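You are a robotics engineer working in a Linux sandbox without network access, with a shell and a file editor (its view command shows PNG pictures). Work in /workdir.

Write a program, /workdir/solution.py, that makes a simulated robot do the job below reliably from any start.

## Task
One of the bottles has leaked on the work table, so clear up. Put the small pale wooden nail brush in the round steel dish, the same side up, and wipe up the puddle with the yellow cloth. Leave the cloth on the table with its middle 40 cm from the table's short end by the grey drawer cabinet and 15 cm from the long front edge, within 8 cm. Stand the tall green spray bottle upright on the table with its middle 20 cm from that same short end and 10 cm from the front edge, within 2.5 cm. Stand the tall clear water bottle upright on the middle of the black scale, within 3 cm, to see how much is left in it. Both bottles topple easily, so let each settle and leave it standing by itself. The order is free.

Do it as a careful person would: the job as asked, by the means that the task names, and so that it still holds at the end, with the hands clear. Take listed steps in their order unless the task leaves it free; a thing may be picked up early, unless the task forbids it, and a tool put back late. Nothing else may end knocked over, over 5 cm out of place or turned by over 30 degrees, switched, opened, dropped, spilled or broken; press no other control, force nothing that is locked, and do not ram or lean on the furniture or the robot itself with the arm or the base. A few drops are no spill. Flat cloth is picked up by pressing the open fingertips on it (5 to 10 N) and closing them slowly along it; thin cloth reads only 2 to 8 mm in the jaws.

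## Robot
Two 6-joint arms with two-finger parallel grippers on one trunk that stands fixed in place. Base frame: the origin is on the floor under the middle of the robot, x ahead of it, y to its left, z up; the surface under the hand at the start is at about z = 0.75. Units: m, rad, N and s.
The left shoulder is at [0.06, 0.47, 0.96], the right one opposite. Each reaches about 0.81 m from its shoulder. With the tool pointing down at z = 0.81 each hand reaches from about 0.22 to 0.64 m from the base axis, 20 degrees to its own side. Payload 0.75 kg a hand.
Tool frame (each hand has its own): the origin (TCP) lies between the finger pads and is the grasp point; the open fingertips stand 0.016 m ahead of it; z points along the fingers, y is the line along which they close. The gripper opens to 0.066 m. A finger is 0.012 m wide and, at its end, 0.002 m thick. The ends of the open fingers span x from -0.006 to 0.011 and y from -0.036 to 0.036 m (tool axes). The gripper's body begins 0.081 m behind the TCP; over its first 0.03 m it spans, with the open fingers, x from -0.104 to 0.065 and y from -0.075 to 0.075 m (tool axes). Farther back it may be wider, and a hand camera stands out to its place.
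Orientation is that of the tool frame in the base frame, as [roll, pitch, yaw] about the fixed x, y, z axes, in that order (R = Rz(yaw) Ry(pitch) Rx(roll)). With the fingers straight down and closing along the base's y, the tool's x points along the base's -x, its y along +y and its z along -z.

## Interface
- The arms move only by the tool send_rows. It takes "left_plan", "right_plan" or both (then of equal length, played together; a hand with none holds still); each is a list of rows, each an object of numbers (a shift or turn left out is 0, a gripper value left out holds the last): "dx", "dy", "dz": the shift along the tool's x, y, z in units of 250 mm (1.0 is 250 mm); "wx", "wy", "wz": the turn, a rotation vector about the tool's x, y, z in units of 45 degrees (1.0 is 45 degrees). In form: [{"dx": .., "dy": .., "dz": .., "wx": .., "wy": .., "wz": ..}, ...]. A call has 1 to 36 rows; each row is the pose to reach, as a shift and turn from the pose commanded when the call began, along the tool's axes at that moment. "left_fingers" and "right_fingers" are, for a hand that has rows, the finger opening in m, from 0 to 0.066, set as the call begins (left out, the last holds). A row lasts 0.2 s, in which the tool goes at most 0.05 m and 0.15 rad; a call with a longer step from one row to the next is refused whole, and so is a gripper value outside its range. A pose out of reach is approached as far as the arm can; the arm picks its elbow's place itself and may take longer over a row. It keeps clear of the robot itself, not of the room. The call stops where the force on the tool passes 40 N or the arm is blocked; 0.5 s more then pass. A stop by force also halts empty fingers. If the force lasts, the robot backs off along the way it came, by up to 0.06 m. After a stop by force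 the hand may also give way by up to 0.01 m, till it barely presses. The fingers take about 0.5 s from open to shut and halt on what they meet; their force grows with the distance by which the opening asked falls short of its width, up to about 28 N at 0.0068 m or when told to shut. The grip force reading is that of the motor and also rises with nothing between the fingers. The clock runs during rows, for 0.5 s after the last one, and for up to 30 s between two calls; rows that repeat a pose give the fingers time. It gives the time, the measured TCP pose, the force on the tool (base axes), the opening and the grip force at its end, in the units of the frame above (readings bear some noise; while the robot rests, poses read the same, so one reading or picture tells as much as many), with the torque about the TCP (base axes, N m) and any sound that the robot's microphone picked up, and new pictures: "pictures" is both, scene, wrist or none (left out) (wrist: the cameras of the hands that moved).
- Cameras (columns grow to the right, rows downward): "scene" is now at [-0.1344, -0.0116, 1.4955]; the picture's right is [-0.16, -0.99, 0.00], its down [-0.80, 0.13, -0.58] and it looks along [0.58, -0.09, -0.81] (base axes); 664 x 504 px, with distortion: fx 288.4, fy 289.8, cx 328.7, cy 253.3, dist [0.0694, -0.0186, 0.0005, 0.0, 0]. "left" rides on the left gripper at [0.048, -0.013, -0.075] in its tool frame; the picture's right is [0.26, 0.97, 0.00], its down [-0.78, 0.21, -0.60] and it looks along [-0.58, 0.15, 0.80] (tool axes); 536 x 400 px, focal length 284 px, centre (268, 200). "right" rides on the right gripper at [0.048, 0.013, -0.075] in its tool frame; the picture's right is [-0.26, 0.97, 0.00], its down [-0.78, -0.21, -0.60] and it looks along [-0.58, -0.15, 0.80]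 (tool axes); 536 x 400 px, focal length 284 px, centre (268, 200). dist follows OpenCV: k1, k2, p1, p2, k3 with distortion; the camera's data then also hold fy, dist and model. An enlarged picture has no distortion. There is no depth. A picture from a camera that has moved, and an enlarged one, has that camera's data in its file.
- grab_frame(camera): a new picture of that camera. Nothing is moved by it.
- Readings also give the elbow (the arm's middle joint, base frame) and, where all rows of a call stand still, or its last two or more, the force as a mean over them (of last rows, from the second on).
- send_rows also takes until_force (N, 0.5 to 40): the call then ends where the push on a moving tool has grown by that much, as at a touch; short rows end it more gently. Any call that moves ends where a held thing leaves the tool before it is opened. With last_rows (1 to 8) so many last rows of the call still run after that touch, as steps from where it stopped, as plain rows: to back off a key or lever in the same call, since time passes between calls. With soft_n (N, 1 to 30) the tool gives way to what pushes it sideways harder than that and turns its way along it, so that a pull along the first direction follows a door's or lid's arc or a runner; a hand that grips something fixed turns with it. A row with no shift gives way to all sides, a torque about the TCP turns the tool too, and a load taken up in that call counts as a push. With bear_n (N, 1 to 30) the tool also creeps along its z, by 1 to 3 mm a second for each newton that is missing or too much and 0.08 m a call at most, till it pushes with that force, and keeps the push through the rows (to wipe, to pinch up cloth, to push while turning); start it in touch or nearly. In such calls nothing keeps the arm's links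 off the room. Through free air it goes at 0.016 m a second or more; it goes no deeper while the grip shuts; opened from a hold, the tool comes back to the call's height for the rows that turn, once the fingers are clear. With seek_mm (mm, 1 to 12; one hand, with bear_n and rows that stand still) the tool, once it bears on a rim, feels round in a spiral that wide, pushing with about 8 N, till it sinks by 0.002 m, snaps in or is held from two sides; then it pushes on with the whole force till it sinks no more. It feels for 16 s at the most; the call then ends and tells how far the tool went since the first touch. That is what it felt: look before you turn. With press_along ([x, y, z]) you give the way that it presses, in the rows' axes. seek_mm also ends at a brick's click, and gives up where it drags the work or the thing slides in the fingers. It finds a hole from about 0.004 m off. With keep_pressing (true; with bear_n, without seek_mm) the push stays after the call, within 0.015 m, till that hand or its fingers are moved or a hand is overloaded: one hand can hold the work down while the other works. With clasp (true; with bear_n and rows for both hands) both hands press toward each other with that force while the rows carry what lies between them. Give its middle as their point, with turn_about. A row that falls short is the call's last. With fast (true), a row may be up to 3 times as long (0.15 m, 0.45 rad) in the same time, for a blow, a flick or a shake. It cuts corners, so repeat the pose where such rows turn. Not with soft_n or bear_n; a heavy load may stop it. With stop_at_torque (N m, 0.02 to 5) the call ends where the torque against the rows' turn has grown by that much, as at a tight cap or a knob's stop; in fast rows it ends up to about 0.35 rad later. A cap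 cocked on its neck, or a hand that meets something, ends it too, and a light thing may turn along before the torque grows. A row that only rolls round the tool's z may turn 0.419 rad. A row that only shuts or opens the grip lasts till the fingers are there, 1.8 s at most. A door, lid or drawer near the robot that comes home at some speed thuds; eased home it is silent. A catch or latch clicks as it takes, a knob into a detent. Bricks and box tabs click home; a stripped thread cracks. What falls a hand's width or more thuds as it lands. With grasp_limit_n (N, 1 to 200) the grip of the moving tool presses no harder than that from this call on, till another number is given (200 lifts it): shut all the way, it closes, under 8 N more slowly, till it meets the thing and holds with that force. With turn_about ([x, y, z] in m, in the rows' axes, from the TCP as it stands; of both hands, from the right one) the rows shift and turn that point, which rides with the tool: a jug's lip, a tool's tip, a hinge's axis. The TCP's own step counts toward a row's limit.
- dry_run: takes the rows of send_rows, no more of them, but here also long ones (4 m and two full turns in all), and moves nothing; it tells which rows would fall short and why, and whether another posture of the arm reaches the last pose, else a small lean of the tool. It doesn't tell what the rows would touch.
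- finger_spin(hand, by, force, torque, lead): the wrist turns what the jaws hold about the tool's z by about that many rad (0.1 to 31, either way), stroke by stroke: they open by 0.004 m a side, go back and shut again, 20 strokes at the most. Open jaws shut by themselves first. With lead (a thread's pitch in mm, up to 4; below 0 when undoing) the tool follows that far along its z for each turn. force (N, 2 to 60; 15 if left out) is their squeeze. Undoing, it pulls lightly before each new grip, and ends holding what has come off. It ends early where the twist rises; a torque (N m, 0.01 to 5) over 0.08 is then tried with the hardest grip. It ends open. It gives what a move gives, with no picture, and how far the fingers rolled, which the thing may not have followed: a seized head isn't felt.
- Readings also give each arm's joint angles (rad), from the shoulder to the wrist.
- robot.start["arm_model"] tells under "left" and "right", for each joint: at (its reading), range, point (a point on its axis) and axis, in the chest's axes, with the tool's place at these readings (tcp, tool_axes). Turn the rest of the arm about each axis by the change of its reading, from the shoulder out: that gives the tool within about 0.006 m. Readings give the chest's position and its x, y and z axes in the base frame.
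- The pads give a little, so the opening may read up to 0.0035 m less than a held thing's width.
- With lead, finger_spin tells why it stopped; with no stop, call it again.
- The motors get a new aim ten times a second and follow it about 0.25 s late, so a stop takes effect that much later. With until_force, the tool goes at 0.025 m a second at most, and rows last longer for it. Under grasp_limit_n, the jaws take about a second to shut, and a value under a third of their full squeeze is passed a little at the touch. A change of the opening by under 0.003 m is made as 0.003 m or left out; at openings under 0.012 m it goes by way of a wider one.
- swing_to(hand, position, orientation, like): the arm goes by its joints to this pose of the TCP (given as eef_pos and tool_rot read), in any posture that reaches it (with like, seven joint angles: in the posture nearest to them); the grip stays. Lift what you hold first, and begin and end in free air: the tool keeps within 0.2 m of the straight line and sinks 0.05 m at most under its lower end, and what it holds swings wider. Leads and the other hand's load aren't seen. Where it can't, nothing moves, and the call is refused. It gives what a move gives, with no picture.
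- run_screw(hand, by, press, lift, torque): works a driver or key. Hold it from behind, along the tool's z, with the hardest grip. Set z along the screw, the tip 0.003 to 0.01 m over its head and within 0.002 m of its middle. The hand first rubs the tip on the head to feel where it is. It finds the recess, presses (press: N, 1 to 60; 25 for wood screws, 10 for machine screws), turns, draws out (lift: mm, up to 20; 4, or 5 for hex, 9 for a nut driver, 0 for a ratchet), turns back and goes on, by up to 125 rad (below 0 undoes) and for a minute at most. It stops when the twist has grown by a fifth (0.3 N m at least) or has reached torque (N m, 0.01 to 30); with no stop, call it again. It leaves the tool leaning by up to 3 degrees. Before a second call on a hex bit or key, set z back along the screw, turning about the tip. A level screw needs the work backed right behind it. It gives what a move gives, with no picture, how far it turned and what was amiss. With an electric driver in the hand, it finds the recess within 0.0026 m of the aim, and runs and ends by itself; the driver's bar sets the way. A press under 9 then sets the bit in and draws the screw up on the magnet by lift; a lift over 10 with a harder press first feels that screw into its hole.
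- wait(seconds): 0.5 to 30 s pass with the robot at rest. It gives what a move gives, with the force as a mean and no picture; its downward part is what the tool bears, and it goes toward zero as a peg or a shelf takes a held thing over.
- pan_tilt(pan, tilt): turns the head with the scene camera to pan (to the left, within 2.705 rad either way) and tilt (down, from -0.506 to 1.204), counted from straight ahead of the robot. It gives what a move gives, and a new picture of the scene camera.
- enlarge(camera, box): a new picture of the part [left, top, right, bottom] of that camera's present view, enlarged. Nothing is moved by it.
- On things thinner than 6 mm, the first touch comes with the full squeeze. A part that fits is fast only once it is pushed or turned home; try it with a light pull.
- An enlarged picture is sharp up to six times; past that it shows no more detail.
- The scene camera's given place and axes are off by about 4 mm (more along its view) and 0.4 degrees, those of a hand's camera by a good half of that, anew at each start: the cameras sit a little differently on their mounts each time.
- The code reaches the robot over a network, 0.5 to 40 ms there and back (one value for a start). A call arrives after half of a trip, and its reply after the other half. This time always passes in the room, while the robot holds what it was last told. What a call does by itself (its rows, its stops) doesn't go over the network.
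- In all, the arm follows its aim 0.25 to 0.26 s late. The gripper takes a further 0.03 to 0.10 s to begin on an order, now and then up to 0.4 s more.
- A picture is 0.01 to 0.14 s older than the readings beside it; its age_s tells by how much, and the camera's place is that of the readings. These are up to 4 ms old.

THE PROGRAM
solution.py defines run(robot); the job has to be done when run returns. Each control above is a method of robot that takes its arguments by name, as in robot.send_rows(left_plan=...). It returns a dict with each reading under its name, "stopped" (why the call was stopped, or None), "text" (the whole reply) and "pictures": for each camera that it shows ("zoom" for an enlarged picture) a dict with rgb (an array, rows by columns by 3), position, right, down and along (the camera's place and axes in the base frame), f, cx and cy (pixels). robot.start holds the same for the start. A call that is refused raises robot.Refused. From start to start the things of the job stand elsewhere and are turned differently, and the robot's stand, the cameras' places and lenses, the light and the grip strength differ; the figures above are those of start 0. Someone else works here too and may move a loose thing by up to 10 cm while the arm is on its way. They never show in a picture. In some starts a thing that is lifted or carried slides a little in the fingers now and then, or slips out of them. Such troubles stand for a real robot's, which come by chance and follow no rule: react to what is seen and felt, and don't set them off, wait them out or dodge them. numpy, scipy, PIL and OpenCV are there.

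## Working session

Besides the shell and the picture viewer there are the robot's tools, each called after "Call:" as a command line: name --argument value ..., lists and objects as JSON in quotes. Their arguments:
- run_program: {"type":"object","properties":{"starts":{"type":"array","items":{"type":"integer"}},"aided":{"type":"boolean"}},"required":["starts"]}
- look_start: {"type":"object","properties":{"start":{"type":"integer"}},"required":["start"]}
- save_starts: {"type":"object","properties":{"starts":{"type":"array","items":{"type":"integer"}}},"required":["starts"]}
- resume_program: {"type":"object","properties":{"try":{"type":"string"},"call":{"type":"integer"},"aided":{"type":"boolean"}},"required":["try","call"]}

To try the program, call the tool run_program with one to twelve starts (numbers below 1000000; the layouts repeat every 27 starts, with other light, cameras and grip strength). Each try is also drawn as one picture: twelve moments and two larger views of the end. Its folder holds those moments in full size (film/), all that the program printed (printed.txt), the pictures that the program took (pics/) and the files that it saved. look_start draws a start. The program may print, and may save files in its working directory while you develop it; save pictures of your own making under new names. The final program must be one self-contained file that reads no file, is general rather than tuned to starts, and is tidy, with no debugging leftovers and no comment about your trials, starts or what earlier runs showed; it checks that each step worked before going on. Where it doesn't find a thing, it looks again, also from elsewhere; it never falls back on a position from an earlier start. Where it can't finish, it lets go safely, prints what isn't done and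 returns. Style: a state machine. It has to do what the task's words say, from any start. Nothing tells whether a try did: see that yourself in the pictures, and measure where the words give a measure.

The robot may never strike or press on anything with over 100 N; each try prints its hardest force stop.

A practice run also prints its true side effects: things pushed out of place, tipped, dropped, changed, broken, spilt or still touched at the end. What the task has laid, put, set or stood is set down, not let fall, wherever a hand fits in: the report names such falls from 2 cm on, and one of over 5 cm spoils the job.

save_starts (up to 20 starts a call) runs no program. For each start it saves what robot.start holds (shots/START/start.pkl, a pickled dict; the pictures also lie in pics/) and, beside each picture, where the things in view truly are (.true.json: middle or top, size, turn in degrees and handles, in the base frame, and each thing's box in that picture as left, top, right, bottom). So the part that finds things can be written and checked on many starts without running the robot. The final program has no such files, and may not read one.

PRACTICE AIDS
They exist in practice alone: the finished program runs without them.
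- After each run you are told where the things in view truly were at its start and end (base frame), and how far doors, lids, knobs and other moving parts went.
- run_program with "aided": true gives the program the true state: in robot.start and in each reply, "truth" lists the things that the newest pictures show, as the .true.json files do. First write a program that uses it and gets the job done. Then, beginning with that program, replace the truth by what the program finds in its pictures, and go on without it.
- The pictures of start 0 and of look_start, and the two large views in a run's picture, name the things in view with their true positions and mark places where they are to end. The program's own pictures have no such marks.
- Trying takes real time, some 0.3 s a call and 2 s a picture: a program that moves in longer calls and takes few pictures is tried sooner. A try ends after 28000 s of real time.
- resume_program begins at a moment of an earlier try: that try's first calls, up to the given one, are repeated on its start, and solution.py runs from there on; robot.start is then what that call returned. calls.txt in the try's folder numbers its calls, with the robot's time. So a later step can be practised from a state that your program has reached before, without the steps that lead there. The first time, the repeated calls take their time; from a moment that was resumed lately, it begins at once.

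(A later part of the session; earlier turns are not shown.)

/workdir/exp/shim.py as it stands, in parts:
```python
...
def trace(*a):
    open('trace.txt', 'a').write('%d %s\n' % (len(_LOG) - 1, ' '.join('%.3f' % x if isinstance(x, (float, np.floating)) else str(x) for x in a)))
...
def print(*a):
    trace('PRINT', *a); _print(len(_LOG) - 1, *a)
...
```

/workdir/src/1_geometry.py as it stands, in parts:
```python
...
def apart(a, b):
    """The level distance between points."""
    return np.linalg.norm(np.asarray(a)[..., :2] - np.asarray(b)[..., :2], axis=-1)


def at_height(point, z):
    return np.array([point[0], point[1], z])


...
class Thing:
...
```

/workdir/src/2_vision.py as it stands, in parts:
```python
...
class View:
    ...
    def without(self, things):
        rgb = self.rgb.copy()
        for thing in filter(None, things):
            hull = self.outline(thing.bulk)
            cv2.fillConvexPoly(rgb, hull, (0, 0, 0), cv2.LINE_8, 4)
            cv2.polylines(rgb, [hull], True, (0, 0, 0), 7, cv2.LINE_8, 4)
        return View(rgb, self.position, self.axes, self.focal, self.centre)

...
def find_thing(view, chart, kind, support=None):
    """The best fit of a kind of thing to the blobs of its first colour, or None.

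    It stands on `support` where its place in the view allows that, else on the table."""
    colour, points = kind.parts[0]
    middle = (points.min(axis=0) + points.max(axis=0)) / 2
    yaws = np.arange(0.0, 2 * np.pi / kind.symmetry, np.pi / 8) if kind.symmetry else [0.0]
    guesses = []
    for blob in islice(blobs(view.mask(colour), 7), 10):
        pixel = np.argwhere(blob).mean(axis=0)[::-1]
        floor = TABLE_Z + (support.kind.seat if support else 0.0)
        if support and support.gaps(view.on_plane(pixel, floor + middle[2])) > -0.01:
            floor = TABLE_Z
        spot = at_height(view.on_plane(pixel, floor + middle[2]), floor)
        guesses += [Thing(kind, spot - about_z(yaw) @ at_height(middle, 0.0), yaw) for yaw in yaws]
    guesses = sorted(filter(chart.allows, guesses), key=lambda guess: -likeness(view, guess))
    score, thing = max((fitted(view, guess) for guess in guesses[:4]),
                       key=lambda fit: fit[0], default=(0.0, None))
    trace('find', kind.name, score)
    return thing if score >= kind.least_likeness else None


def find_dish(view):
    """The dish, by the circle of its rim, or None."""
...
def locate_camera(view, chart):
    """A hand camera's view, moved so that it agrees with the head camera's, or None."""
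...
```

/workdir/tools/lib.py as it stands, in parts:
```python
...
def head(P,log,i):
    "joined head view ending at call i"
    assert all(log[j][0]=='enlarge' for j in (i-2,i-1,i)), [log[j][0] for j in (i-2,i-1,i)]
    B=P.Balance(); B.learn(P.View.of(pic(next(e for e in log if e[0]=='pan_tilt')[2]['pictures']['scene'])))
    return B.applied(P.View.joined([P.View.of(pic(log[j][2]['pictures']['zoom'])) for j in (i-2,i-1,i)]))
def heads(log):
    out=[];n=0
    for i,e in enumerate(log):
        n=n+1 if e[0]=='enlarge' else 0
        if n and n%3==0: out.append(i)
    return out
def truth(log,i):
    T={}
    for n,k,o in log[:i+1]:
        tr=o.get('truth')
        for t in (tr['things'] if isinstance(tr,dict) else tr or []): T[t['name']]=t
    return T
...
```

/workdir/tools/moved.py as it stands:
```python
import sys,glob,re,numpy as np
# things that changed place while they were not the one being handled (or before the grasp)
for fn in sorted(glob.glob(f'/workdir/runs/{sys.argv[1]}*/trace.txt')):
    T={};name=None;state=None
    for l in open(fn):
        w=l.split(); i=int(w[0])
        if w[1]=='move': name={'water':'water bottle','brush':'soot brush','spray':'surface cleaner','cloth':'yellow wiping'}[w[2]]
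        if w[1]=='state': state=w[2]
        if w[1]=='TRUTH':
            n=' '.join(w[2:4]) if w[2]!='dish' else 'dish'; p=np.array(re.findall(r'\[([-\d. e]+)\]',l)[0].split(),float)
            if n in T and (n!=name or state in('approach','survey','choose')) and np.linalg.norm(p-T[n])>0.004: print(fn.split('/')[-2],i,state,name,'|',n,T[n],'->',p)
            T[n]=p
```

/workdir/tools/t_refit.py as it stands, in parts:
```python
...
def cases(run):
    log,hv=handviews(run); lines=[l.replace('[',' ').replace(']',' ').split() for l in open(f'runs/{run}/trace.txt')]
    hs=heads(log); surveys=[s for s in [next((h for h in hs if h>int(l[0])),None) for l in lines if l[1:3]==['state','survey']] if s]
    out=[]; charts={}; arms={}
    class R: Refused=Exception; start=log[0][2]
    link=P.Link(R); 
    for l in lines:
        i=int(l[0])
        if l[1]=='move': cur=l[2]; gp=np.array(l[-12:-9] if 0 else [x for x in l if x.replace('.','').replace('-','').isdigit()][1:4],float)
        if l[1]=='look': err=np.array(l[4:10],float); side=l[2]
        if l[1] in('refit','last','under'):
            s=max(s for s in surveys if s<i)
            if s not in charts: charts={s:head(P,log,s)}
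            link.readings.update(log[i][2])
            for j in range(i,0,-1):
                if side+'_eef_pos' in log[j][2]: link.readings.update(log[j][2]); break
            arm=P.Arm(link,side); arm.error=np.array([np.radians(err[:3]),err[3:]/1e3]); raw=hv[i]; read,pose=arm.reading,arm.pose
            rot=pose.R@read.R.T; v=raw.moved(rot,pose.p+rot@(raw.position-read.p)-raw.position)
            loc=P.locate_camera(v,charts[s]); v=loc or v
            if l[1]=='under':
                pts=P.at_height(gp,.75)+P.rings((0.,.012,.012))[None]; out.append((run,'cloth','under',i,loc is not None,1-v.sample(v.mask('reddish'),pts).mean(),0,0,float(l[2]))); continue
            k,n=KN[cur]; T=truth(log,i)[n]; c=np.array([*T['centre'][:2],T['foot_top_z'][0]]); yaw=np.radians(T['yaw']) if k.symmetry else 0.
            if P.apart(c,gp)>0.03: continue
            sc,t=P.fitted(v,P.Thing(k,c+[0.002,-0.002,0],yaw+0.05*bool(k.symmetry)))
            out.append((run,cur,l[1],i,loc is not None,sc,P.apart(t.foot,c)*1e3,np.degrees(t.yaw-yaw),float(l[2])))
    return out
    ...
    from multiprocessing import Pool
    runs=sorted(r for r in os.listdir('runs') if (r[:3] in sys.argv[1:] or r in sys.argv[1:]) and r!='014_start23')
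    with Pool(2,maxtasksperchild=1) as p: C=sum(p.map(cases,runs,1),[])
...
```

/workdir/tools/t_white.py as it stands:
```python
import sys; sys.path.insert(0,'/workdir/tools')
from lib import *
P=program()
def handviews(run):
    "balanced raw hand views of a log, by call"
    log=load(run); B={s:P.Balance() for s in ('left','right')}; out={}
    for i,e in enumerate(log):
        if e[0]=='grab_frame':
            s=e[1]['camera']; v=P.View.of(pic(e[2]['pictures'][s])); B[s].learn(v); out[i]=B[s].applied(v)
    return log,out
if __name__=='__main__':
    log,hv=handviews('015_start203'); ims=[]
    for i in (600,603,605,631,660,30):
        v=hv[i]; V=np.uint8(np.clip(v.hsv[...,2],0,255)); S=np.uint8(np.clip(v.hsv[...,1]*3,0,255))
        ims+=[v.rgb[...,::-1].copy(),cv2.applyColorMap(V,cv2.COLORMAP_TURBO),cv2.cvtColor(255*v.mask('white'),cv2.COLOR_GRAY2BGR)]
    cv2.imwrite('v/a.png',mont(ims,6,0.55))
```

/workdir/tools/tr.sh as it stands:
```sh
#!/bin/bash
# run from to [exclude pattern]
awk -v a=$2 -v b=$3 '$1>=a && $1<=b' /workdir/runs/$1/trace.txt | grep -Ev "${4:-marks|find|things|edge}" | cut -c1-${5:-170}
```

Call:
run_program --starts '[322,310,343,351,353,323,411,412]' --aided true

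```text
start 322: the program ran to its end; ended at 321 s after 324 calls; force stops 0; side effects: none; picture: runs/020_start322/film.png
truly, at the start (base frame, m): soot brush middle [0.357, 0.288, 0.767], turned 175.0 degrees; dish top [0.578, 0.386, 0.764], turned -65.0 degrees; yellow wiping cloth middle [0.598, 0.178, 0.751], its own corners [[0.509, 0.271, 0.751], [0.504, 0.094, 0.752], [0.681, 0.087, 0.751], [0.687, 0.264, 0.751]], 100% lying open; work table front strip top [0.35, -0.09, 0.75], turned -90.0 degrees; surface cleaner middle [0.418, -0.013, 0.862], turned 0.0 degrees; water bottle middle [0.39, -0.13, 0.856], turned -90.0 degrees; kitchen scale pan top [0.378, -0.29, 0.768], turned -90.0 degrees; surface cleaner trigger middle [0.388, -0.013, 0.93], turned to -0.0 degrees (shut 0.0, open 20.0); lid middle [0.39, -0.13, 0.96], turned -90.0 degrees; aluminium block middle [0.522, -0.025, 0.76], turned -101.0 degrees; aluminium block middle [0.534, 0.043, 0.76], turned -63.0 degrees; steel tag middle [0.527, -0.117, 0.755], turned -99.0 degrees; steel tag middle [0.527, -0.183, 0.755], turned -84.0 degrees; brass disc middle [0.577, -0.107, 0.755], turned -90.0 degrees; kitchen scale middle [0.36, -0.29, 0.759], turned -90.0 degrees; tray of blanks middle [0.575, -0.185, 0.757], turned -90.0 degrees
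truly, at the end (base frame, m): soot brush middle [0.586, 0.386, 0.781], turned -166.0 degrees; dish top [0.578, 0.386, 0.764], turned -65.0 degrees; yellow wiping cloth middle [0.363, 0.086, 0.761], its own corners [[0.311, 0.161, 0.751], [0.346, 0.067, 0.755], [0.391, 0.055, 0.751], [0.385, 0.142, 0.751]], 36% lying open; work table front strip top [0.35, -0.09, 0.75], turned -90.0 degrees; surface cleaner middle [0.329, 0.275, 0.862], turned 104.0 degrees; water bottle middle [0.366, -0.287, 0.874], turned -90.0 degrees; lid middle [0.366, -0.287, 0.978], turned -90.0 degrees; surface cleaner trigger middle [0.336, 0.245, 0.93], turned to -0.0 degrees (shut 0.0, open 20.0); tray side clamp middle [0.39, -0.685, 0.976], slid to 0.0 (shut 0.0, open 0.064); kitchen scale tare button middle [0.274, -0.345, 0.769], slid to -0.0 (shut 0.0, open 0.002); kitchen scale middle [0.36, -0.29, 0.759], turned -90.0 degrees; steel parts dish middle [0.578, 0.386, 0.771], turned -65.0 degrees
truly, parts that move: surface cleaner trigger turns from 0 (shut) to 20 (open) degrees: -0 at the start, -0 to -0 on the way, -0 at the end; tray side clamp slides from 0 (shut) to 64 (open) mm: 0 at the start, 0 to 0 on the way, 0 at the end; kitchen scale tare button slides from 0 (shut) to 2 (open) mm: -0 at the start, -0 to -0 on the way, -0 at the end; bath start button slides from 0 (shut) to 2 (open) mm: -0 at the start, -0 to -0 on the way, -0 at the end; bath lid turns from 0 (shut) to 100 (open) degrees: -0 at the start, -0 to -0 on the way, -0 at the end
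324 The job is done.

start 310: the program ran to its end; ended at 347 s after 314 calls; force stops 0; side effects: none; picture: runs/020_start310/film.png
truly, at the start (base frame, m): soot brush middle [0.493, 0.151, 0.767], turned 132.0 degrees; dish top [0.545, 0.401, 0.764], turned -89.0 degrees; yellow wiping cloth middle [0.648, 0.228, 0.751], its own corners [[0.559, 0.321, 0.751], [0.554, 0.144, 0.752], [0.731, 0.137, 0.751], [0.737, 0.314, 0.751]], 100% lying open; work table front strip top [0.4, -0.04, 0.75], turned -90.0 degrees; surface cleaner middle [0.481, 0.041, 0.862], turned 0.0 degrees; water bottle middle [0.44, -0.08, 0.856], turned -90.0 degrees; kitchen scale pan top [0.428, -0.24, 0.768], turned -90.0 degrees; lid middle [0.44, -0.08, 0.96], turned -90.0 degrees; surface cleaner trigger middle [0.45, 0.041, 0.93], turned to -0.0 degrees (shut 0.0, open 20.0); kitchen scale middle [0.41, -0.24, 0.759], turned -90.0 degrees; steel parts dish middle [0.545, 0.401, 0.771], turned -89.0 degrees; kitchen scale tare button middle [0.324, -0.295, 0.769], slid to -0.0 (shut 0.0, open 0.002); steel tag middle [0.577, -0.067, 0.755], turned -99.0 degrees; steel tag middle [0.577, -0.133, 0.755], turned -84.0 degrees; aluminium block middle [0.572, 0.025, 0.76], turned -101.0 degrees; steel tag middle [0.577, -0.199, 0.755], turned -73.0 degrees
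truly, at the end (base frame, m): soot brush middle [0.549, 0.402, 0.781], turned 133.0 degrees; dish top [0.545, 0.401, 0.764], turned -89.0 degrees; yellow wiping cloth middle [0.401, 0.129, 0.76], its own corners [[0.476, 0.137, 0.755], [0.343, 0.178, 0.751], [0.382, 0.116, 0.755], [0.426, 0.099, 0.751]], 28% lying open; work table front strip top [0.4, -0.04, 0.75], turned -90.0 degrees; surface cleaner middle [0.376, 0.326, 0.862], turned 0.0 degrees; water bottle middle [0.415, -0.244, 0.874], turned -89.0 degrees; surface cleaner trigger middle [0.345, 0.326, 0.93], turned to -0.0 degrees (shut 0.0, open 20.0); lid middle [0.415, -0.244, 0.978], turned -89.0 degrees; tray side clamp middle [0.44, -0.635, 0.976], slid to 0.0 (shut 0.0, open 0.064); kitchen scale tare button middle [0.324, -0.295, 0.769], slid to -0.0 (shut 0.0, open 0.002); steel parts dish middle [0.545, 0.401, 0.771], turned -89.0 degrees; kitchen scale middle [0.41, -0.24, 0.759], turned -90.0 degrees
truly, parts that move: surface cleaner trigger turns from 0 (shut) to 20 (open) degrees: -0 at the start, -0 to -0 on the way, -0 at the end; kitchen scale tare button slides from 0 (shut) to 2 (open) mm: -0 at the start, -0 to -0 on the way, -0 at the end; laptop tray turns from 0 (shut) to 40 (open) degrees: -0 at the start, -0 to -0 on the way, -0 at the end; tray side clamp slides from 0 (shut) to 64 (open) mm: 0 at the start, 0 to 0 on the way, 0 at the end; bath start button slides from 0 (shut) to 2 (open) mm: -0 at the start, -0 to -0 on the way, -0 at the end; bath lid turns from 0 (shut) to 100 (open) degrees: -0 at the start, -0 to -0 on the way, -0 at the end
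259 pinch: the cloth is not in the fingers
314 Not done: the brush is not in its place.

start 343: the program ran to its end; ended at 291 s after 292 calls; force stops 0; side effects: none; picture: runs/020_start343/film.png
truly, at the start (base frame, m): soot brush middle [0.29, 0.292, 0.767], turned -74.0 degrees; dish top [0.444, 0.451, 0.764], turned 163.0 degrees; yellow wiping cloth middle [0.548, 0.228, 0.751], its own corners [[0.459, 0.321, 0.751], [0.454, 0.144, 0.752], [0.631, 0.137, 0.751], [0.637, 0.314, 0.751]], 100% lying open; work table front strip top [0.3, -0.04, 0.75], turned -90.0 degrees; surface cleaner middle [0.322, 0.012, 0.862], turned 0.0 degrees; water bottle middle [0.34, -0.08, 0.856], turned -90.0 degrees; kitchen scale pan top [0.328, -0.24, 0.768], turned -90.0 degrees; tray side clamp middle [0.341, -0.635, 0.976], slid to 0.0 (shut 0.0, open 0.064); steel parts dish middle [0.444, 0.451, 0.771], turned 163.0 degrees; laptop middle [0.57, -0.425, 0.759], turned -90.0 degrees; laptop lid middle [0.707, -0.425, 0.874], turned to 106.0 degrees (shut 0.0, open 120.0); kitchen scale tare button middle [0.224, -0.295, 0.769], slid to -0.0 (shut 0.0, open 0.002); kitchen scale middle [0.31, -0.24, 0.759], turned -90.0 degrees; next design key middle [0.65, -0.42, 0.767], slid to -0.0 (shut 0.0, open 0.002); laptop tray middle [0.382, -0.838, 0.985], turned to -0.0 degrees (shut 0.0, open 40.0); surface cleaner trigger middle [0.291, 0.012, 0.93], turned to -0.0 degrees (shut 0.0, open 20.0)
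truly, at the end (base frame, m): soot brush middle [0.448, 0.437, 0.781], turned 14.0 degrees; dish top [0.444, 0.451, 0.764], turned 163.0 degrees; yellow wiping cloth middle [0.304, 0.12, 0.763], its own corners [[0.241, 0.171, 0.751], [0.306, 0.054, 0.753], [0.398, 0.096, 0.751], [0.276, 0.142, 0.751]], 41% lying open; work table front strip top [0.3, -0.04, 0.75], turned -90.0 degrees; surface cleaner middle [0.278, 0.317, 0.862], turned 0.0 degrees; water bottle middle [0.312, -0.232, 0.874], turned -92.0 degrees; surface cleaner trigger middle [0.247, 0.317, 0.93], turned to -0.0 degrees (shut 0.0, open 20.0); tray side clamp middle [0.341, -0.635, 0.976], slid to 0.0 (shut 0.0, open 0.064); lid middle [0.312, -0.232, 0.978], turned -92.0 degrees; steel parts dish middle [0.444, 0.451, 0.771], turned 163.0 degrees; kitchen scale tare button middle [0.224, -0.295, 0.769], slid to -0.0 (shut 0.0, open 0.002); kitchen scale middle [0.31, -0.24, 0.759], turned -90.0 degrees; laptop tray middle [0.382, -0.838, 0.985], turned to -0.0 degrees (shut 0.0, open 40.0); laptop middle [0.57, -0.425, 0.759], turned -90.0 degrees
truly, parts that move: tray side clamp slides from 0 (shut) to 64 (open) mm: 0 at the start, 0 to 0 on the way, 0 at the end; laptop lid turns from 0 (shut) to 120 (open) degrees: 106 at the start, 106 to 106 on the way, 106 at the end; kitchen scale tare button slides from 0 (shut) to 2 (open) mm: -0 at the start, -0 to -0 on the way, -0 at the end; next design key slides from 0 (shut) to 2 (open) mm: -0 at the start, -0 to -0 on the way, -0 at the end; laptop tray turns from 0 (shut) to 40 (open) degrees: -0 at the start, -0 to -0 on the way, -0 at the end; surface cleaner trigger turns from 0 (shut) to 20 (open) degrees: -0 at the start, -0 to -0 on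 the way, -0 at the end; mark key slides from 0 (shut) to 2 (open) mm: -0 at the start, -0 to -0 on the way, -0 at the end; bath start button slides from 0 (shut) to 2 (open) mm: -0 at the start, -0 to -0 on the way, -0 at the end
292 The job is done.

start 351: the program ran to its end; ended at 345 s after 350 calls; force stops 0; side effects: none; picture: runs/020_start351/film.png
truly, at the start (base frame, m): soot brush middle [0.438, 0.143, 0.767], turned 25.0 degrees; dish top [0.614, 0.338, 0.764], turned 39.0 degrees; yellow wiping cloth middle [0.598, 0.128, 0.751], its own corners [[0.509, 0.221, 0.751], [0.504, 0.044, 0.752], [0.681, 0.037, 0.751], [0.687, 0.214, 0.751]], 100% lying open; work table front strip top [0.35, -0.14, 0.75], turned -90.0 degrees; surface cleaner middle [0.369, -0.065, 0.862], turned 0.0 degrees; water bottle middle [0.389, -0.178, 0.857], turned -90.0 degrees; kitchen scale pan top [0.378, -0.34, 0.768], turned -90.0 degrees; lid middle [0.388, -0.177, 0.96], turned -90.0 degrees; surface cleaner trigger middle [0.339, -0.065, 0.93], turned to -0.0 degrees (shut 0.0, open 20.0); aluminium block middle [0.522, -0.075, 0.76], turned -101.0 degrees; steel tag middle [0.527, -0.167, 0.755], turned -99.0 degrees; steel tag middle [0.527, -0.233, 0.755], turned -84.0 degrees; aluminium block middle [0.534, -0.007, 0.76], turned -63.0 degrees; brass disc middle [0.577, -0.157, 0.755], turned -90.0 degrees; tray of blanks middle [0.575, -0.235, 0.757], turned -90.0 degrees; brass disc middle [0.603, -0.187, 0.755], turned -90.0 degrees
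truly, at the end (base frame, m): soot brush middle [0.617, 0.345, 0.781], turned 24.0 degrees; dish top [0.614, 0.338, 0.764], turned 39.0 degrees; yellow wiping cloth middle [0.365, 0.02, 0.762], its own corners [[0.316, 0.046, 0.752], [0.348, -0.047, 0.751], [0.444, 0.005, 0.751], [0.337, 0.022, 0.751]], 42% lying open; work table front strip top [0.35, -0.14, 0.75], turned -90.0 degrees; surface cleaner middle [0.324, 0.22, 0.862], turned 99.0 degrees; water bottle middle [0.371, -0.337, 0.874], turned -89.0 degrees; lid middle [0.371, -0.337, 0.978], turned -89.0 degrees; tray side clamp middle [0.39, -0.735, 0.976], slid to 0.0 (shut 0.0, open 0.064); surface cleaner trigger middle [0.328, 0.189, 0.93], turned to -0.0 degrees (shut 0.0, open 20.0); kitchen scale tare button middle [0.274, -0.395, 0.769], slid to -0.0 (shut 0.0, open 0.002); kitchen scale middle [0.36, -0.34, 0.759], turned -90.0 degrees
truly, parts that move: surface cleaner trigger turns from 0 (shut) to 20 (open) degrees: -0 at the start, -0 to -0 on the way, -0 at the end; tray side clamp slides from 0 (shut) to 64 (open) mm: 0 at the start, 0 to 0 on the way, 0 at the end; kitchen scale tare button slides from 0 (shut) to 2 (open) mm: -0 at the start, -0 to -0 on the way, -0 at the end; bath start button slides from 0 (shut) to 2 (open) mm: -0 at the start, -0 to -0 on the way, -0 at the end; bath lid turns from 0 (shut) to 100 (open) degrees: -0 at the start, -0 to -0 on the way, -0 at the end
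259 carry: the spray bottle has slid in the fingers
350 The job is done.

start 353: the program ran to its end; ended at 321 s after 344 calls; force stops 0; side effects: none; picture: runs/020_start353/film.png
truly, at the start (base frame, m): soot brush middle [0.442, 0.144, 0.767], turned 45.0 degrees; dish top [0.613, 0.396, 0.764], turned 34.0 degrees; yellow wiping cloth middle [0.648, 0.178, 0.751], its own corners [[0.559, 0.271, 0.751], [0.554, 0.094, 0.752], [0.731, 0.087, 0.751], [0.737, 0.264, 0.751]], 100% lying open; work table front strip top [0.4, -0.09, 0.75], turned -90.0 degrees; surface cleaner middle [0.44, -0.058, 0.862], turned 0.0 degrees; water bottle middle [0.44, -0.13, 0.856], turned -90.0 degrees; kitchen scale pan top [0.428, -0.29, 0.768], turned -90.0 degrees; lid middle [0.44, -0.13, 0.96], turned -90.0 degrees; surface cleaner trigger middle [0.409, -0.058, 0.93], turned to -0.0 degrees (shut 0.0, open 20.0); kitchen scale middle [0.41, -0.29, 0.759], turned -90.0 degrees; kitchen scale tare button middle [0.324, -0.345, 0.769], slid to -0.0 (shut 0.0, open 0.002); steel tag middle [0.577, -0.117, 0.755], turned -99.0 degrees; aluminium block middle [0.572, -0.025, 0.76], turned -101.0 degrees; steel tag middle [0.577, -0.183, 0.755], turned -84.0 degrees; aluminium block middle [0.584, 0.043, 0.76], turned -63.0 degrees; steel tag middle [0.577, -0.249, 0.755], turned -73.0 degrees
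truly, at the end (base frame, m): soot brush middle [0.618, 0.399, 0.781], turned 43.0 degrees; yellow wiping cloth middle [0.417, 0.064, 0.758], its own corners [[0.405, 0.093, 0.753], [0.39, 0.046, 0.751], [0.489, 0.072, 0.752], [0.366, 0.105, 0.756]], 31% lying open; work table front strip top [0.4, -0.09, 0.75], turned -90.0 degrees; surface cleaner middle [0.371, 0.277, 0.862], turned 20.0 degrees; water bottle middle [0.416, -0.293, 0.874], turned -107.0 degrees; lid middle [0.416, -0.293, 0.978], turned -107.0 degrees; surface cleaner trigger middle [0.342, 0.267, 0.93], turned to -0.0 degrees (shut 0.0, open 20.0); tray side clamp middle [0.441, -0.685, 0.976], slid to 0.0 (shut 0.0, open 0.064); kitchen scale tare button middle [0.324, -0.345, 0.769], slid to -0.0 (shut 0.0, open 0.002); kitchen scale middle [0.41, -0.29, 0.759], turned -90.0 degrees
truly, parts that move: surface cleaner trigger turns from 0 (shut) to 20 (open) degrees: -0 at the start, -0 to -0 on the way, -0 at the end; kitchen scale tare button slides from 0 (shut) to 2 (open) mm: -0 at the start, -0 to -0 on the way, -0 at the end; tray side clamp slides from 0 (shut) to 64 (open) mm: 0 at the start, 0 to 0 on the way, 0 at the end; bath start button slides from 0 (shut) to 2 (open) mm: -0 at the start, -0 to -0 on the way, -0 at the end; bath lid turns from 0 (shut) to 100 (open) degrees: -0 at the start, -0 to -0 on the way, -0 at the end
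344 The job is done.

start 323: the program ran to its end; ended at 332 s after 331 calls; force stops 0; side effects: none; picture: runs/020_start323/film.png
truly, at the start (base frame, m): soot brush middle [0.383, 0.302, 0.767], turned -18.0 degrees; dish top [0.486, 0.46, 0.764], turned 95.0 degrees; yellow wiping cloth middle [0.598, 0.228, 0.751], its own corners [[0.509, 0.321, 0.751], [0.504, 0.144, 0.752], [0.681, 0.137, 0.751], [0.687, 0.314, 0.751]], 100% lying open; work table front strip top [0.35, -0.04, 0.75], turned -90.0 degrees; surface cleaner middle [0.419, 0.084, 0.862], turned 0.0 degrees; water bottle middle [0.39, -0.08, 0.856], turned -90.0 degrees; kitchen scale pan top [0.378, -0.24, 0.768], turned -90.0 degrees; lid middle [0.39, -0.08, 0.96], turned -90.0 degrees; surface cleaner trigger middle [0.388, 0.084, 0.93], turned to -0.0 degrees (shut 0.0, open 20.0); aluminium block middle [0.522, 0.025, 0.76], turned -101.0 degrees; steel tag middle [0.527, -0.067, 0.755], turned -99.0 degrees; steel parts dish middle [0.486, 0.46, 0.771], turned 95.0 degrees; kitchen scale middle [0.36, -0.24, 0.759], turned -90.0 degrees; steel tag middle [0.527, -0.133, 0.755], turned -84.0 degrees; aluminium block middle [0.534, 0.093, 0.76], turned -63.0 degrees; brass disc middle [0.577, -0.057, 0.755], turned -90.0 degrees
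truly, at the end (base frame, m): soot brush middle [0.484, 0.462, 0.781], turned 102.0 degrees; dish top [0.486, 0.46, 0.764], turned 95.0 degrees; yellow wiping cloth middle [0.36, 0.111, 0.76], its own corners [[0.298, 0.104, 0.752], [0.354, 0.083, 0.756], [0.395, 0.099, 0.752], [0.341, 0.153, 0.758]], 46% lying open; work table front strip top [0.35, -0.04, 0.75], turned -90.0 degrees; surface cleaner middle [0.323, 0.321, 0.862], turned 4.0 degrees; water bottle middle [0.37, -0.243, 0.874], turned -91.0 degrees; surface cleaner trigger middle [0.293, 0.319, 0.93], turned to -0.0 degrees (shut 0.0, open 20.0); tray side clamp middle [0.39, -0.635, 0.976], slid to 0.0 (shut 0.0, open 0.064); lid middle [0.37, -0.243, 0.978], turned -91.0 degrees; steel parts dish middle [0.486, 0.46, 0.771], turned 95.0 degrees; kitchen scale tare button middle [0.274, -0.295, 0.769], slid to -0.0 (shut 0.0, open 0.002); kitchen scale middle [0.36, -0.24, 0.759], turned -90.0 degrees; laptop tray middle [0.432, -0.838, 0.985], turned to -0.0 degrees (shut 0.0, open 40.0)
truly, parts that move: surface cleaner trigger turns from 0 (shut) to 20 (open) degrees: -0 at the start, -0 to -0 on the way, -0 at the end; kitchen scale tare button slides from 0 (shut) to 2 (open) mm: -0 at the start, -0 to -0 on the way, -0 at the end; tray side clamp slides from 0 (shut) to 64 (open) mm: 0 at the start, 0 to 0 on the way, 0 at the end; laptop tray turns from 0 (shut) to 40 (open) degrees: -0 at the start, -0 to -0 on the way, -0 at the end; bath start button slides from 0 (shut) to 2 (open) mm: -0 at the start, -0 to -0 on the way, -0 at the end; bath lid turns from 0 (shut) to 100 (open) degrees: -0 at the start, -0 to -0 on the way, -0 at the end
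93 carry: the brush has slid in the fingers
195 carry: the spray bottle has slid in the fingers
331 The job is done.

start 411: the program ran to its end; ended at 284 s after 278 calls; force stops 0; side effects: none; picture: runs/020_start411/film.png
truly, at the start (base frame, m): soot brush middle [0.3, 0.287, 0.767], turned -143.0 degrees; dish top [0.507, 0.452, 0.764], turned -76.0 degrees; yellow wiping cloth middle [0.598, 0.228, 0.751], its own corners [[0.509, 0.321, 0.751], [0.504, 0.144, 0.752], [0.681, 0.137, 0.751], [0.687, 0.314, 0.751]], 100% lying open; work table front strip top [0.35, -0.04, 0.75], turned -90.0 degrees; surface cleaner middle [0.428, 0.091, 0.862], turned 0.0 degrees; water bottle middle [0.39, -0.08, 0.856], turned -90.0 degrees; kitchen scale pan top [0.378, -0.24, 0.768], turned -90.0 degrees; lid middle [0.39, -0.08, 0.96], turned -90.0 degrees; surface cleaner trigger middle [0.397, 0.091, 0.93], turned to -0.0 degrees (shut 0.0, open 20.0); aluminium block middle [0.522, 0.025, 0.76], turned -101.0 degrees; steel tag middle [0.527, -0.067, 0.755], turned -99.0 degrees; aluminium block middle [0.534, 0.093, 0.76], turned -63.0 degrees; steel tag middle [0.527, -0.133, 0.755], turned -84.0 degrees; kitchen scale middle [0.36, -0.24, 0.759], turned -90.0 degrees; brass disc middle [0.577, -0.057, 0.755], turned -90.0 degrees; steel tag middle [0.527, -0.199, 0.755], turned -73.0 degrees
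truly, at the end (base frame, m): soot brush middle [0.507, 0.449, 0.781], turned 114.0 degrees; dish top [0.507, 0.452, 0.764], turned -76.0 degrees; yellow wiping cloth middle [0.381, 0.146, 0.763], its own corners [[0.37, 0.185, 0.751], [0.338, 0.12, 0.751], [0.38, 0.076, 0.757], [0.375, 0.173, 0.751]], 25% lying open; work table front strip top [0.35, -0.04, 0.75], turned -90.0 degrees; surface cleaner middle [0.332, 0.316, 0.862], turned 2.0 degrees; water bottle middle [0.373, -0.234, 0.874], turned -91.0 degrees; kitchen scale pan top [0.378, -0.24, 0.768], turned -90.0 degrees; surface cleaner trigger middle [0.301, 0.315, 0.93], turned to -0.0 degrees (shut 0.0, open 20.0); tray side clamp middle [0.39, -0.635, 0.976], slid to 0.0 (shut 0.0, open 0.064); lid middle [0.373, -0.234, 0.978], turned -91.0 degrees; kitchen scale tare button middle [0.274, -0.295, 0.769], slid to -0.0 (shut 0.0, open 0.002); steel parts dish middle [0.507, 0.452, 0.771], turned -76.0 degrees; kitchen scale middle [0.36, -0.24, 0.759], turned -90.0 degrees; laptop tray middle [0.432, -0.838, 0.985], turned to -0.0 degrees (shut 0.0, open 40.0)
truly, parts that move: surface cleaner trigger turns from 0 (shut) to 20 (open) degrees: -0 at the start, -0 to -0 on the way, -0 at the end; kitchen scale tare button slides from 0 (shut) to 2 (open) mm: -0 at the start, -0 to -0 on the way, -0 at the end; tray side clamp slides from 0 (shut) to 64 (open) mm: 0 at the start, 0 to 0 on the way, 0 at the end; laptop tray turns from 0 (shut) to 40 (open) degrees: -0 at the start, -0 to -0 on the way, -0 at the end; bath start button slides from 0 (shut) to 2 (open) mm: -0 at the start, -0 to -0 on the way, -0 at the end; bath lid turns from 0 (shut) to 100 (open) degrees: -0 at the start, -0 to -0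 on the way, -0 at the end
278 The job is done.

start 412: the program ran to its end; ended at 330 s after 362 calls; force stops 0; side effects: none; picture: runs/020_start412/film.png
truly, at the start (base frame, m): soot brush middle [0.346, 0.21, 0.767], turned 86.0 degrees; dish top [0.568, 0.386, 0.764], turned -79.0 degrees; yellow wiping cloth middle [0.598, 0.178, 0.751], its own corners [[0.509, 0.271, 0.751], [0.504, 0.094, 0.752], [0.681, 0.087, 0.751], [0.687, 0.264, 0.751]], 100% lying open; work table front strip top [0.35, -0.09, 0.75], turned -90.0 degrees; surface cleaner middle [0.402, 0.033, 0.862], turned 0.0 degrees; water bottle middle [0.39, -0.13, 0.856], turned -90.0 degrees; kitchen scale pan top [0.378, -0.29, 0.768], turned -90.0 degrees; lid middle [0.39, -0.13, 0.96], turned -90.0 degrees; surface cleaner trigger middle [0.371, 0.033, 0.93], turned to -0.0 degrees (shut 0.0, open 20.0); aluminium block middle [0.522, -0.025, 0.76], turned -101.0 degrees; steel tag middle [0.527, -0.117, 0.755], turned -99.0 degrees; aluminium block middle [0.534, 0.043, 0.76], turned -63.0 degrees; steel tag middle [0.527, -0.183, 0.755], turned -84.0 degrees; kitchen scale middle [0.36, -0.29, 0.759], turned -90.0 degrees; brass disc middle [0.577, -0.107, 0.755], turned -90.0 degrees; steel tag middle [0.527, -0.249, 0.755], turned -73.0 degrees
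truly, at the end (base frame, m): soot brush middle [0.566, 0.382, 0.781], turned 121.0 degrees; dish top [0.568, 0.386, 0.764], turned -79.0 degrees; yellow wiping cloth middle [0.355, 0.076, 0.759], its own corners [[0.326, -0.027, 0.751], [0.357, 0.09, 0.752], [0.401, 0.063, 0.757], [0.327, 0.094, 0.751]], 32% lying open; work table front strip top [0.35, -0.09, 0.75], turned -90.0 degrees; surface cleaner middle [0.326, 0.274, 0.862], turned 0.0 degrees; water bottle middle [0.373, -0.293, 0.874], turned -90.0 degrees; lid middle [0.373, -0.293, 0.978], turned -90.0 degrees; surface cleaner trigger middle [0.295, 0.274, 0.93], turned to -0.0 degrees (shut 0.0, open 20.0); tray side clamp middle [0.391, -0.685, 0.976], slid to 0.0 (shut 0.0, open 0.064); kitchen scale tare button middle [0.274, -0.345, 0.769], slid to -0.0 (shut 0.0, open 0.002); kitchen scale middle [0.36, -0.29, 0.759], turned -90.0 degrees; steel parts dish middle [0.568, 0.386, 0.771], turned -79.0 degrees
truly, parts that move: surface cleaner trigger turns from 0 (shut) to 20 (open) degrees: -0 at the start, -0 to -0 on the way, -0 at the end; tray side clamp slides from 0 (shut) to 64 (open) mm: 0 at the start, 0 to 0 on the way, 0 at the end; kitchen scale tare button slides from 0 (shut) to 2 (open) mm: -0 at the start, -0 to -0 on the way, -0 at the end; bath start button slides from 0 (shut) to 2 (open) mm: -0 at the start, -0 to -0 on the way, -0 at the end; bath lid turns from 0 (shut) to 100 (open) degrees: -0 at the start, -0 to -0 on the way, -0 at the end
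222 carry: something on the table has been moved
362 The job is done.
```

```bash
cd /workdir; tools/tr.sh 020_start310 195 262 "marks|edge|gains|uncov|slide|look" 330 | grep -Ev " at (left|right)|find (wat|sca|spr)" | cut -c1-400; tools/tr.sh 020_start310 250 260 "marks|edge|gains|uncov|slide|look|find" ; tools/tr.sh 020_start310 290 314 "marks|edge|gains|uncov|slide|find (wat|sca|spr)" 420;  echo; tools/tr.sh 020_start412 212 224 "marks|edge|gains|find" 200; python tools/moved.py 020
```

```text
198 find dish 0.700
198 find dish 0.372
199 TRUTH surface cleaner [0.431 0.175 0.88 ] 0.000 1 [0.767, 0.993]
203 find dish 0.708
203 find dish 0.356
204 TRUTH surface cleaner [0.421 0.198 0.881] 0.000 1 [0.768, 0.994]
208 find dish 0.699
208 find dish 0.372
209 TRUTH surface cleaner [0.41  0.223 0.882] 0.000 1 [0.769, 0.996]
213 find dish 0.484
213 find dish 0.370
214 TRUTH surface cleaner [0.401 0.25  0.882] 0.000 0 [0.77, 0.995]
218 find dish 0.381
218 find dish 0.414
219 TRUTH surface cleaner [0.391 0.272 0.884] 0.000 1 [0.771, 0.998]
223 find dish 0.378
223 find dish 0.393
224 TRUTH surface cleaner [0.383 0.3   0.885] 0.000 1 [0.772, 0.999]
228 find dish 0.303
228 find dish 0.413
229 TRUTH surface cleaner [0.374 0.325 0.886] 0.000 1 [0.772, 0.999]
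233 find dish 0.303
233 find dish 0.391
233 state set_down
234 TRUTH surface cleaner [0.375 0.326 0.875] 0.000 1 [0.761, 0.988]
235 TRUTH surface cleaner [0.375 0.327 0.867] 0.000 1 [0.754, 0.98]
236 TRUTH surface cleaner [0.375 0.327 0.863] 0.000 0 [0.75, 0.975]
237 down [1.5892 2.2674 0.8284]
241 state survey
245 find dish 0.479
245 find brush 0.704
245 things {'scale': (array([ 0.409 , -0.2322,  0.75  ]), -0.07922469643483038), 'dish': (array([0.546, 0.412, 0.75 ]), 0.0), 'water bottle': (array([ 0.4164, -0.2404,  0.768 ]), 0.0), 'brush': (array([ 0.5931, -0.0829,  0.75  ]), 90.14063513661874), 'spray bottle': (array([0.3724, 0.3426, 0.75  ]), 11.823113151600733)}
245 state choose
245 state pinch
245 move cloth left [0.614 0.25  0.768] 0.623 0.550 [0.3399 0.1303 0.768 ] -0.785 2 0.000
250 find dish 0.581
250 find dish 0.650
255 under 0.000
258 TRUTH yellow wiping cloth [0.669 0.205 0.751] None None None
259 PRINT pinch: the cloth is not in the fingers
259 state recover
261 TRUTH yellow wiping cloth [0.653 0.224 0.751] None None None
262 TRUTH yellow wiping cloth [0.646 0.227 0.751] None None None
251 at left [0.565  0.2162 0.8159] [-5.186  -2.2901 -7.549 ] 0.066
252 at left [0.6138 0.249  0.7745] [-0.1842 -0.9995 -5.5349] 0.066
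253 at left [0.6152 0.249  0.7743] [ 1.208  -1.0011 -5.7349] 0.066
254 at left [0.6137 0.2502 0.7771] [-0.2997  0.1973 -2.9349] 0.066
255 under 0.000
256 at left [0.6214 0.2471 0.7745] [ 7.6991 -3.1002 -2.6   ] 0.066
257 at left [0.6217 0.247  0.7746] [ 0.2997 -0.1001  0.1   ] 0.066
258 TRUTH yellow wiping cloth [0.669 0.205 0.751] None None None
258 at left [0.6245 0.2473 0.7734] [ 2.7809  0.296  -1.2   ] 0.000
259 at left [0.6246 0.2473 0.7734] [ 0.0995 -0.0001  0.    ] 0.000
259 PRINT pinch: the cloth is not in the fingers
259 state recover
260 at left [0.625  0.2468 0.7737] [ 0.4044 -0.4991  0.3   ] 0.010
290 TRUTH yellow wiping cloth [0.301 0.119 0.759] None None None
290 at left [0.3194 0.1072 0.7724] [ 4.6874  4.1898 -0.2   ] 0.002
291 TRUTH yellow wiping cloth [0.294 0.141 0.757] None None None
291 at left [0.3133 0.1391 0.7721] [ 6.2428  1.082  -0.3   ] 0.002
291 state inspect
292 TRUTH yellow wiping cloth [0.479 0.129 0.838] None None None
292 at left [0.4877 0.1263 0.9092] [-5.4595 -9.3412 -8.8267] 0.002
295 wet []
295 state lay_down
296 TRUTH yellow wiping cloth [0.415 0.142 0.843] None None None
296 at left [0.4219 0.1389 0.9146] [-0.1286  4.9485 -3.4267] 0.002
297 look left True [-0.8291 -0.0014  5.0772] [-4.2731  4.0196  3.0429]
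298 TRUTH yellow wiping cloth [0.404 0.136 0.76 ] None None None
298 at left [0.4243 0.1331 0.7805] [ 2.3276 -0.9445 -2.4571] 0.002
299 at left [0.4243 0.1328 0.7741] [ 0.0026 -0.2998 -6.4   ] 0.002
300 at left [0.4242 0.1328 0.7738] [-0.0992  0.     -0.3   ] 0.002
301 at left [0.4244 0.1324 0.773 ] [ 0.2018 -0.3999 -0.8   ] 0.010
302 TRUTH yellow wiping cloth [0.401 0.127 0.759] None None None
302 at left [0.4244 0.1322 0.7725] [ 0.0017 -0.1999 -0.5   ] 0.066
303 at left [0.4248 0.1321 0.817 ] [ 0.7543 -0.1268 -0.4986] 0.066
304 at left [0.4088 0.1446 1.0485] [ 0.7126 -1.8554 -1.4571] 0.066
304 state survey
305 at left [0.3286 0.4422 1.123 ] [-1.3684  2.1961  3.0429] 0.066
308 find dish 0.482
308 find brush 0.706
308 things {'scale': (array([ 0.4088, -0.2324,  0.75  ]), 0.1653768425486902), 'dish': (array([0.546, 0.414, 0.75 ]), 0.0), 'water bottle': (array([ 0.4164, -0.2401,  0.768 ]), 0.0), 'brush': (array([ 0.5911, -0.0839,  0.75  ]), 89.8628195816898), 'spray bottle': (array([0.3726, 0.3426, 0.75  ]), 11.394297987095076)}
308 state choose
308 state survey
311 find dish 0.476
311 find brush 0.700
311 things {'scale': (array([ 0.4087, -0.2322,  0.75  ]), 0.25947224781145023), 'dish': (array([0.546, 0.414, 0.75 ]), 0.0), 'water bottle': (array([ 0.4163, -0.2403,  0.768 ]), 0.0), 'brush': (array([ 0.5928, -0.084 ,  0.75  ]), 89.83833738286174), 'spray bottle': (array([0.3727, 0.3422, 0.75  ]), 10.911565812138692)}
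311 state choose
311 state survey
314 find dish 0.476
314 find brush 0.702
314 things {'scale': (array([ 0.4087, -0.2322,  0.75  ]), 0.2499434007710191), 'dish': (array([0.546, 0.414, 0.75 ]), 0.0), 'water bottle': (array([ 0.4163, -0.2401,  0.768 ]), 0.0), 'brush': (array([ 0.5912, -0.085 ,  0.75  ]), 90.17784504159839), 'spray bottle': (array([0.3726, 0.3421, 0.75  ]), 10.98141231836731)}
314 state choose
314 state finish
314 PRINT Not done: the brush is not in its place.
314 cpu 100.329 rss MB 401

212 uncovered 0
212 slide 0.000 0.943
213 TRUTH surface cleaner [0.332 0.246 0.887] 0.000 1 [0.774, 1.0]
213 at left [0.3425 0.2451 0.9758] [-2.3317  3.0098  4.8235] 0.024
214 look left True [ 0.3615  0.0802 -0.1379] [ 7.8889  2.8875 -2.2997]
217 uncovered 0
217 slide 0.000 0.932
218 TRUTH surface cleaner [0.324 0.271 0.887] 0.000 1 [0.774, 1.0]
218 at left [0.3342 0.2704 0.9764] [-2.417   2.0744  5.4003] 0.024
219 look left True [ 0.3708  0.0495 -0.1548] [ 7.7355  2.9051 -2.8202]
222 uncovered 0
222 PRINT carry: something on the table has been moved
222 state recover
223 at left [0.3355 0.2696 0.9733] [-1.0286  1.2839  2.2798] 0.024
224 TRUTH surface cleaner [0.335 0.245 0.882] 0.000 0 [0.769, 0.995]
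224 at left [0.3457 0.2436 0.9707] [ 0.8992  1.5234 -0.3202] 0.024
```

```bash
cd /workdir && cat > tools/t_false.py <<'EOF'
# scores of true and false finds of brush and dish, in head views and located hand views
import sys,os; sys.path.insert(0,'/workdir/tools')
from t_white import *
np.set_printoptions(precision=2,suppress=True,linewidth=200)
def cases(run):
    log,hv=handviews(run); lines=[l.replace('[',' ').replace(']',' ').split() for l in open(f'runs/{run}/trace.txt')]
    hs=heads(log); surveys=[s for s in [next((h for h in hs if h>int(l[0])),None) for l in lines if l[1:3]==['state','survey']] if s]
    out=[]; S={}; P.trace=lambda *a: S.__setitem__(a[1],a[2]) if a[0]=='find' else None
    st={}; cur=None
    for l in lines:
        if l[1]=='state': cur=l[2]
        if l[1]=='look' and l[3]=='True': st[int(l[0])]=cur
    object.__setattr__(P.BRUSH,'least_likeness',0.0); chart=None
    for i in sorted(set(hs)|set(st)):
        if i in surveys: v=chart=head(P,log,i); cam='survey'
        elif i in hs: v=head(P,log,i); cam='head'
        else: v=P.locate_camera(hv[i],chart); cam='hand '+st[i]
        if v is None: continue
        T=truth(log,i); c=lambda n:np.array(T[n].get('centre',T[n].get('top')))
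        if 'dish' not in T or 'soot brush' not in T: continue
        if cam in('survey','hand survey'):
            b=P.Thing(P.BRUSH,P.at_height(c('soot brush'),T['soot brush']['foot_top_z'][0]),np.radians(T['soot brush']['yaw'])); d=P.Thing(P.DISH,P.at_height(c('dish'),.75))
            t=P.find_thing(v.without([b,d]),chart,P.BRUSH,d); out.append((run,i,cam,'false brush',S['brush'],0))
            t=P.find_thing(v,chart,P.BRUSH,d)
            if t and P.apart(t.foot,b.foot)<0.04: out.append((run,i,cam,'brush',S['brush'],P.apart(t.foot,b.foot)*1e3))
        t=P.find_dish(v)
        if i==surveys[0]: off=t.foot-c('dish')
        if t: out.append((run,i,cam[:4],'dish',S['dish'],P.apart(t.foot-off,c('dish'))*1e3))
    return out
if __name__=='__main__':
    from multiprocessing import Pool
    runs=sorted(r for r in os.listdir('runs') if (r[:3] in sys.argv[1:] or r in sys.argv[1:]) and r!='014_start23')
    with Pool(2,maxtasksperchild=1) as p: C=sum(p.map(cases,runs,1),[])
    pickle.dump(C,open('/tmp/false.pkl','wb')); R={}
    for c in C:
        R.setdefault(c[2:4],[]).append(c[4:])
        if c[3]=='dish' and c[5]>12: print(c[:4],'%.2f %.0f'%c[4:])
    for k in sorted(R):
        x=np.array(R[k]); print(k,len(x),'score',np.percentile(x[:,0],[0,10,50,90,100]),'err',np.percentile(x[:,1],[50,90,100]))
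    print(np.sort([c[4] for c in C if c[3]=='brush'])[:30])
EOF
time python tools/t_false.py 019 020
```

```text
('019_start203', 33, 'hand', 'dish') 0.46 363
('019_start203', 38, 'hand', 'dish') 0.47 387
('019_start203', 48, 'hand', 'dish') 0.45 444
('019_start203', 161, 'hand', 'dish') 0.55 358
('019_start203', 165, 'hand', 'dish') 0.56 356
('019_start30', 29, 'hand', 'dish') 0.47 550
('019_start30', 182, 'hand', 'dish') 0.48 258
('019_start30', 200, 'hand', 'dish') 0.48 586
('019_start310', 35, 'hand', 'dish') 0.56 575
('019_start312', 26, 'hand', 'dish') 0.48 583
('019_start312', 42, 'hand', 'dish') 0.46 604
('019_start312', 196, 'hand', 'dish') 0.49 578
('019_start313', 136, 'hand', 'dish') 0.51 559
('019_start313', 148, 'hand', 'dish') 0.46 509
('019_start313', 151, 'hand', 'dish') 0.57 230
('019_start313', 154, 'hand', 'dish') 0.52 227
('019_start313', 244, 'hand', 'dish') 0.50 233
('019_start313', 292, 'hand', 'dish') 0.46 205
('019_start313', 369, 'hand', 'dish') 0.47 192
('019_start319', 53, 'hand', 'dish') 0.45 607
('019_start319', 184, 'hand', 'dish') 0.48 292
('020_start310', 31, 'hand', 'dish') 0.54 572
('020_start343', 23, 'hand', 'dish') 0.46 618
('020_start343', 34, 'hand', 'dish') 0.49 610
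('020_start343', 39, 'hand', 'dish') 0.49 616
('020_start343', 206, 'hand', 'dish') 0.47 375
('020_start351', 33, 'hand', 'dish') 0.48 492
('020_start351', 38, 'hand', 'dish') 0.48 522
('020_start351', 43, 'hand', 'dish') 0.47 536
('020_start351', 48, 'hand', 'dish') 0.50 566
('020_start351', 236, 'hand', 'dish') 0.46 364
('020_start353', 19, 'hand', 'dish') 0.52 560
('020_start353', 29, 'hand', 'dish') 0.50 560
('020_start353', 132, 'head', 'dish') 0.50 176
('020_start353', 224, 'hand', 'dish') 0.53 551
('020_start353', 231, 'hand', 'dish') 0.48 372
('020_start411', 210, 'hand', 'dish') 0.46 283
('020_start412', 168, 'hand', 'dish') 0.45 291
('020_start412', 219, 'hand', 'dish') 0.45 97
('020_start412', 298, 'hand', 'dish') 0.46 163
('020_start412', 303, 'hand', 'dish') 0.46 158
('020_start412', 308, 'hand', 'dish') 0.46 152
('hand', 'dish') 153 score [0.45 0.46 0.53 0.66 0.8 ] err [  2.   547.36 618.03]
('hand survey', 'brush') 28 score [0.78 0.86 0.9  0.93 0.94] err [ 7.9  14.66 20.62]
('hand survey', 'false brush') 38 score [0.   0.35 0.54 0.72 0.91] err [0. 0. 0.]
('head', 'dish') 359 score [0.45 0.49 0.61 0.73 0.75] err [  0.     2.   175.93]
('surv', 'dish') 117 score [0.47 0.55 0.6  0.67 0.75] err [0. 2. 2.]
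('survey', 'brush') 112 score [0.62 0.86 0.92 0.95 0.97] err [10.73 21.12 36.45]
('survey', 'false brush') 117 score [0.32 0.6  0.64 0.7  0.76] err [0. 0. 0.]
[0.62 0.62 0.64 0.64 0.64 0.66 0.66 0.78 0.82 0.82 0.85 0.85 0.86 0.86 0.86 0.86 0.87 0.87 0.87 0.87 0.88 0.88 0.88 0.88 0.89 0.89 0.89 0.89 0.89 0.89]
real	4m32.931s
user	8m18.039s
sys	0m24.247s
```

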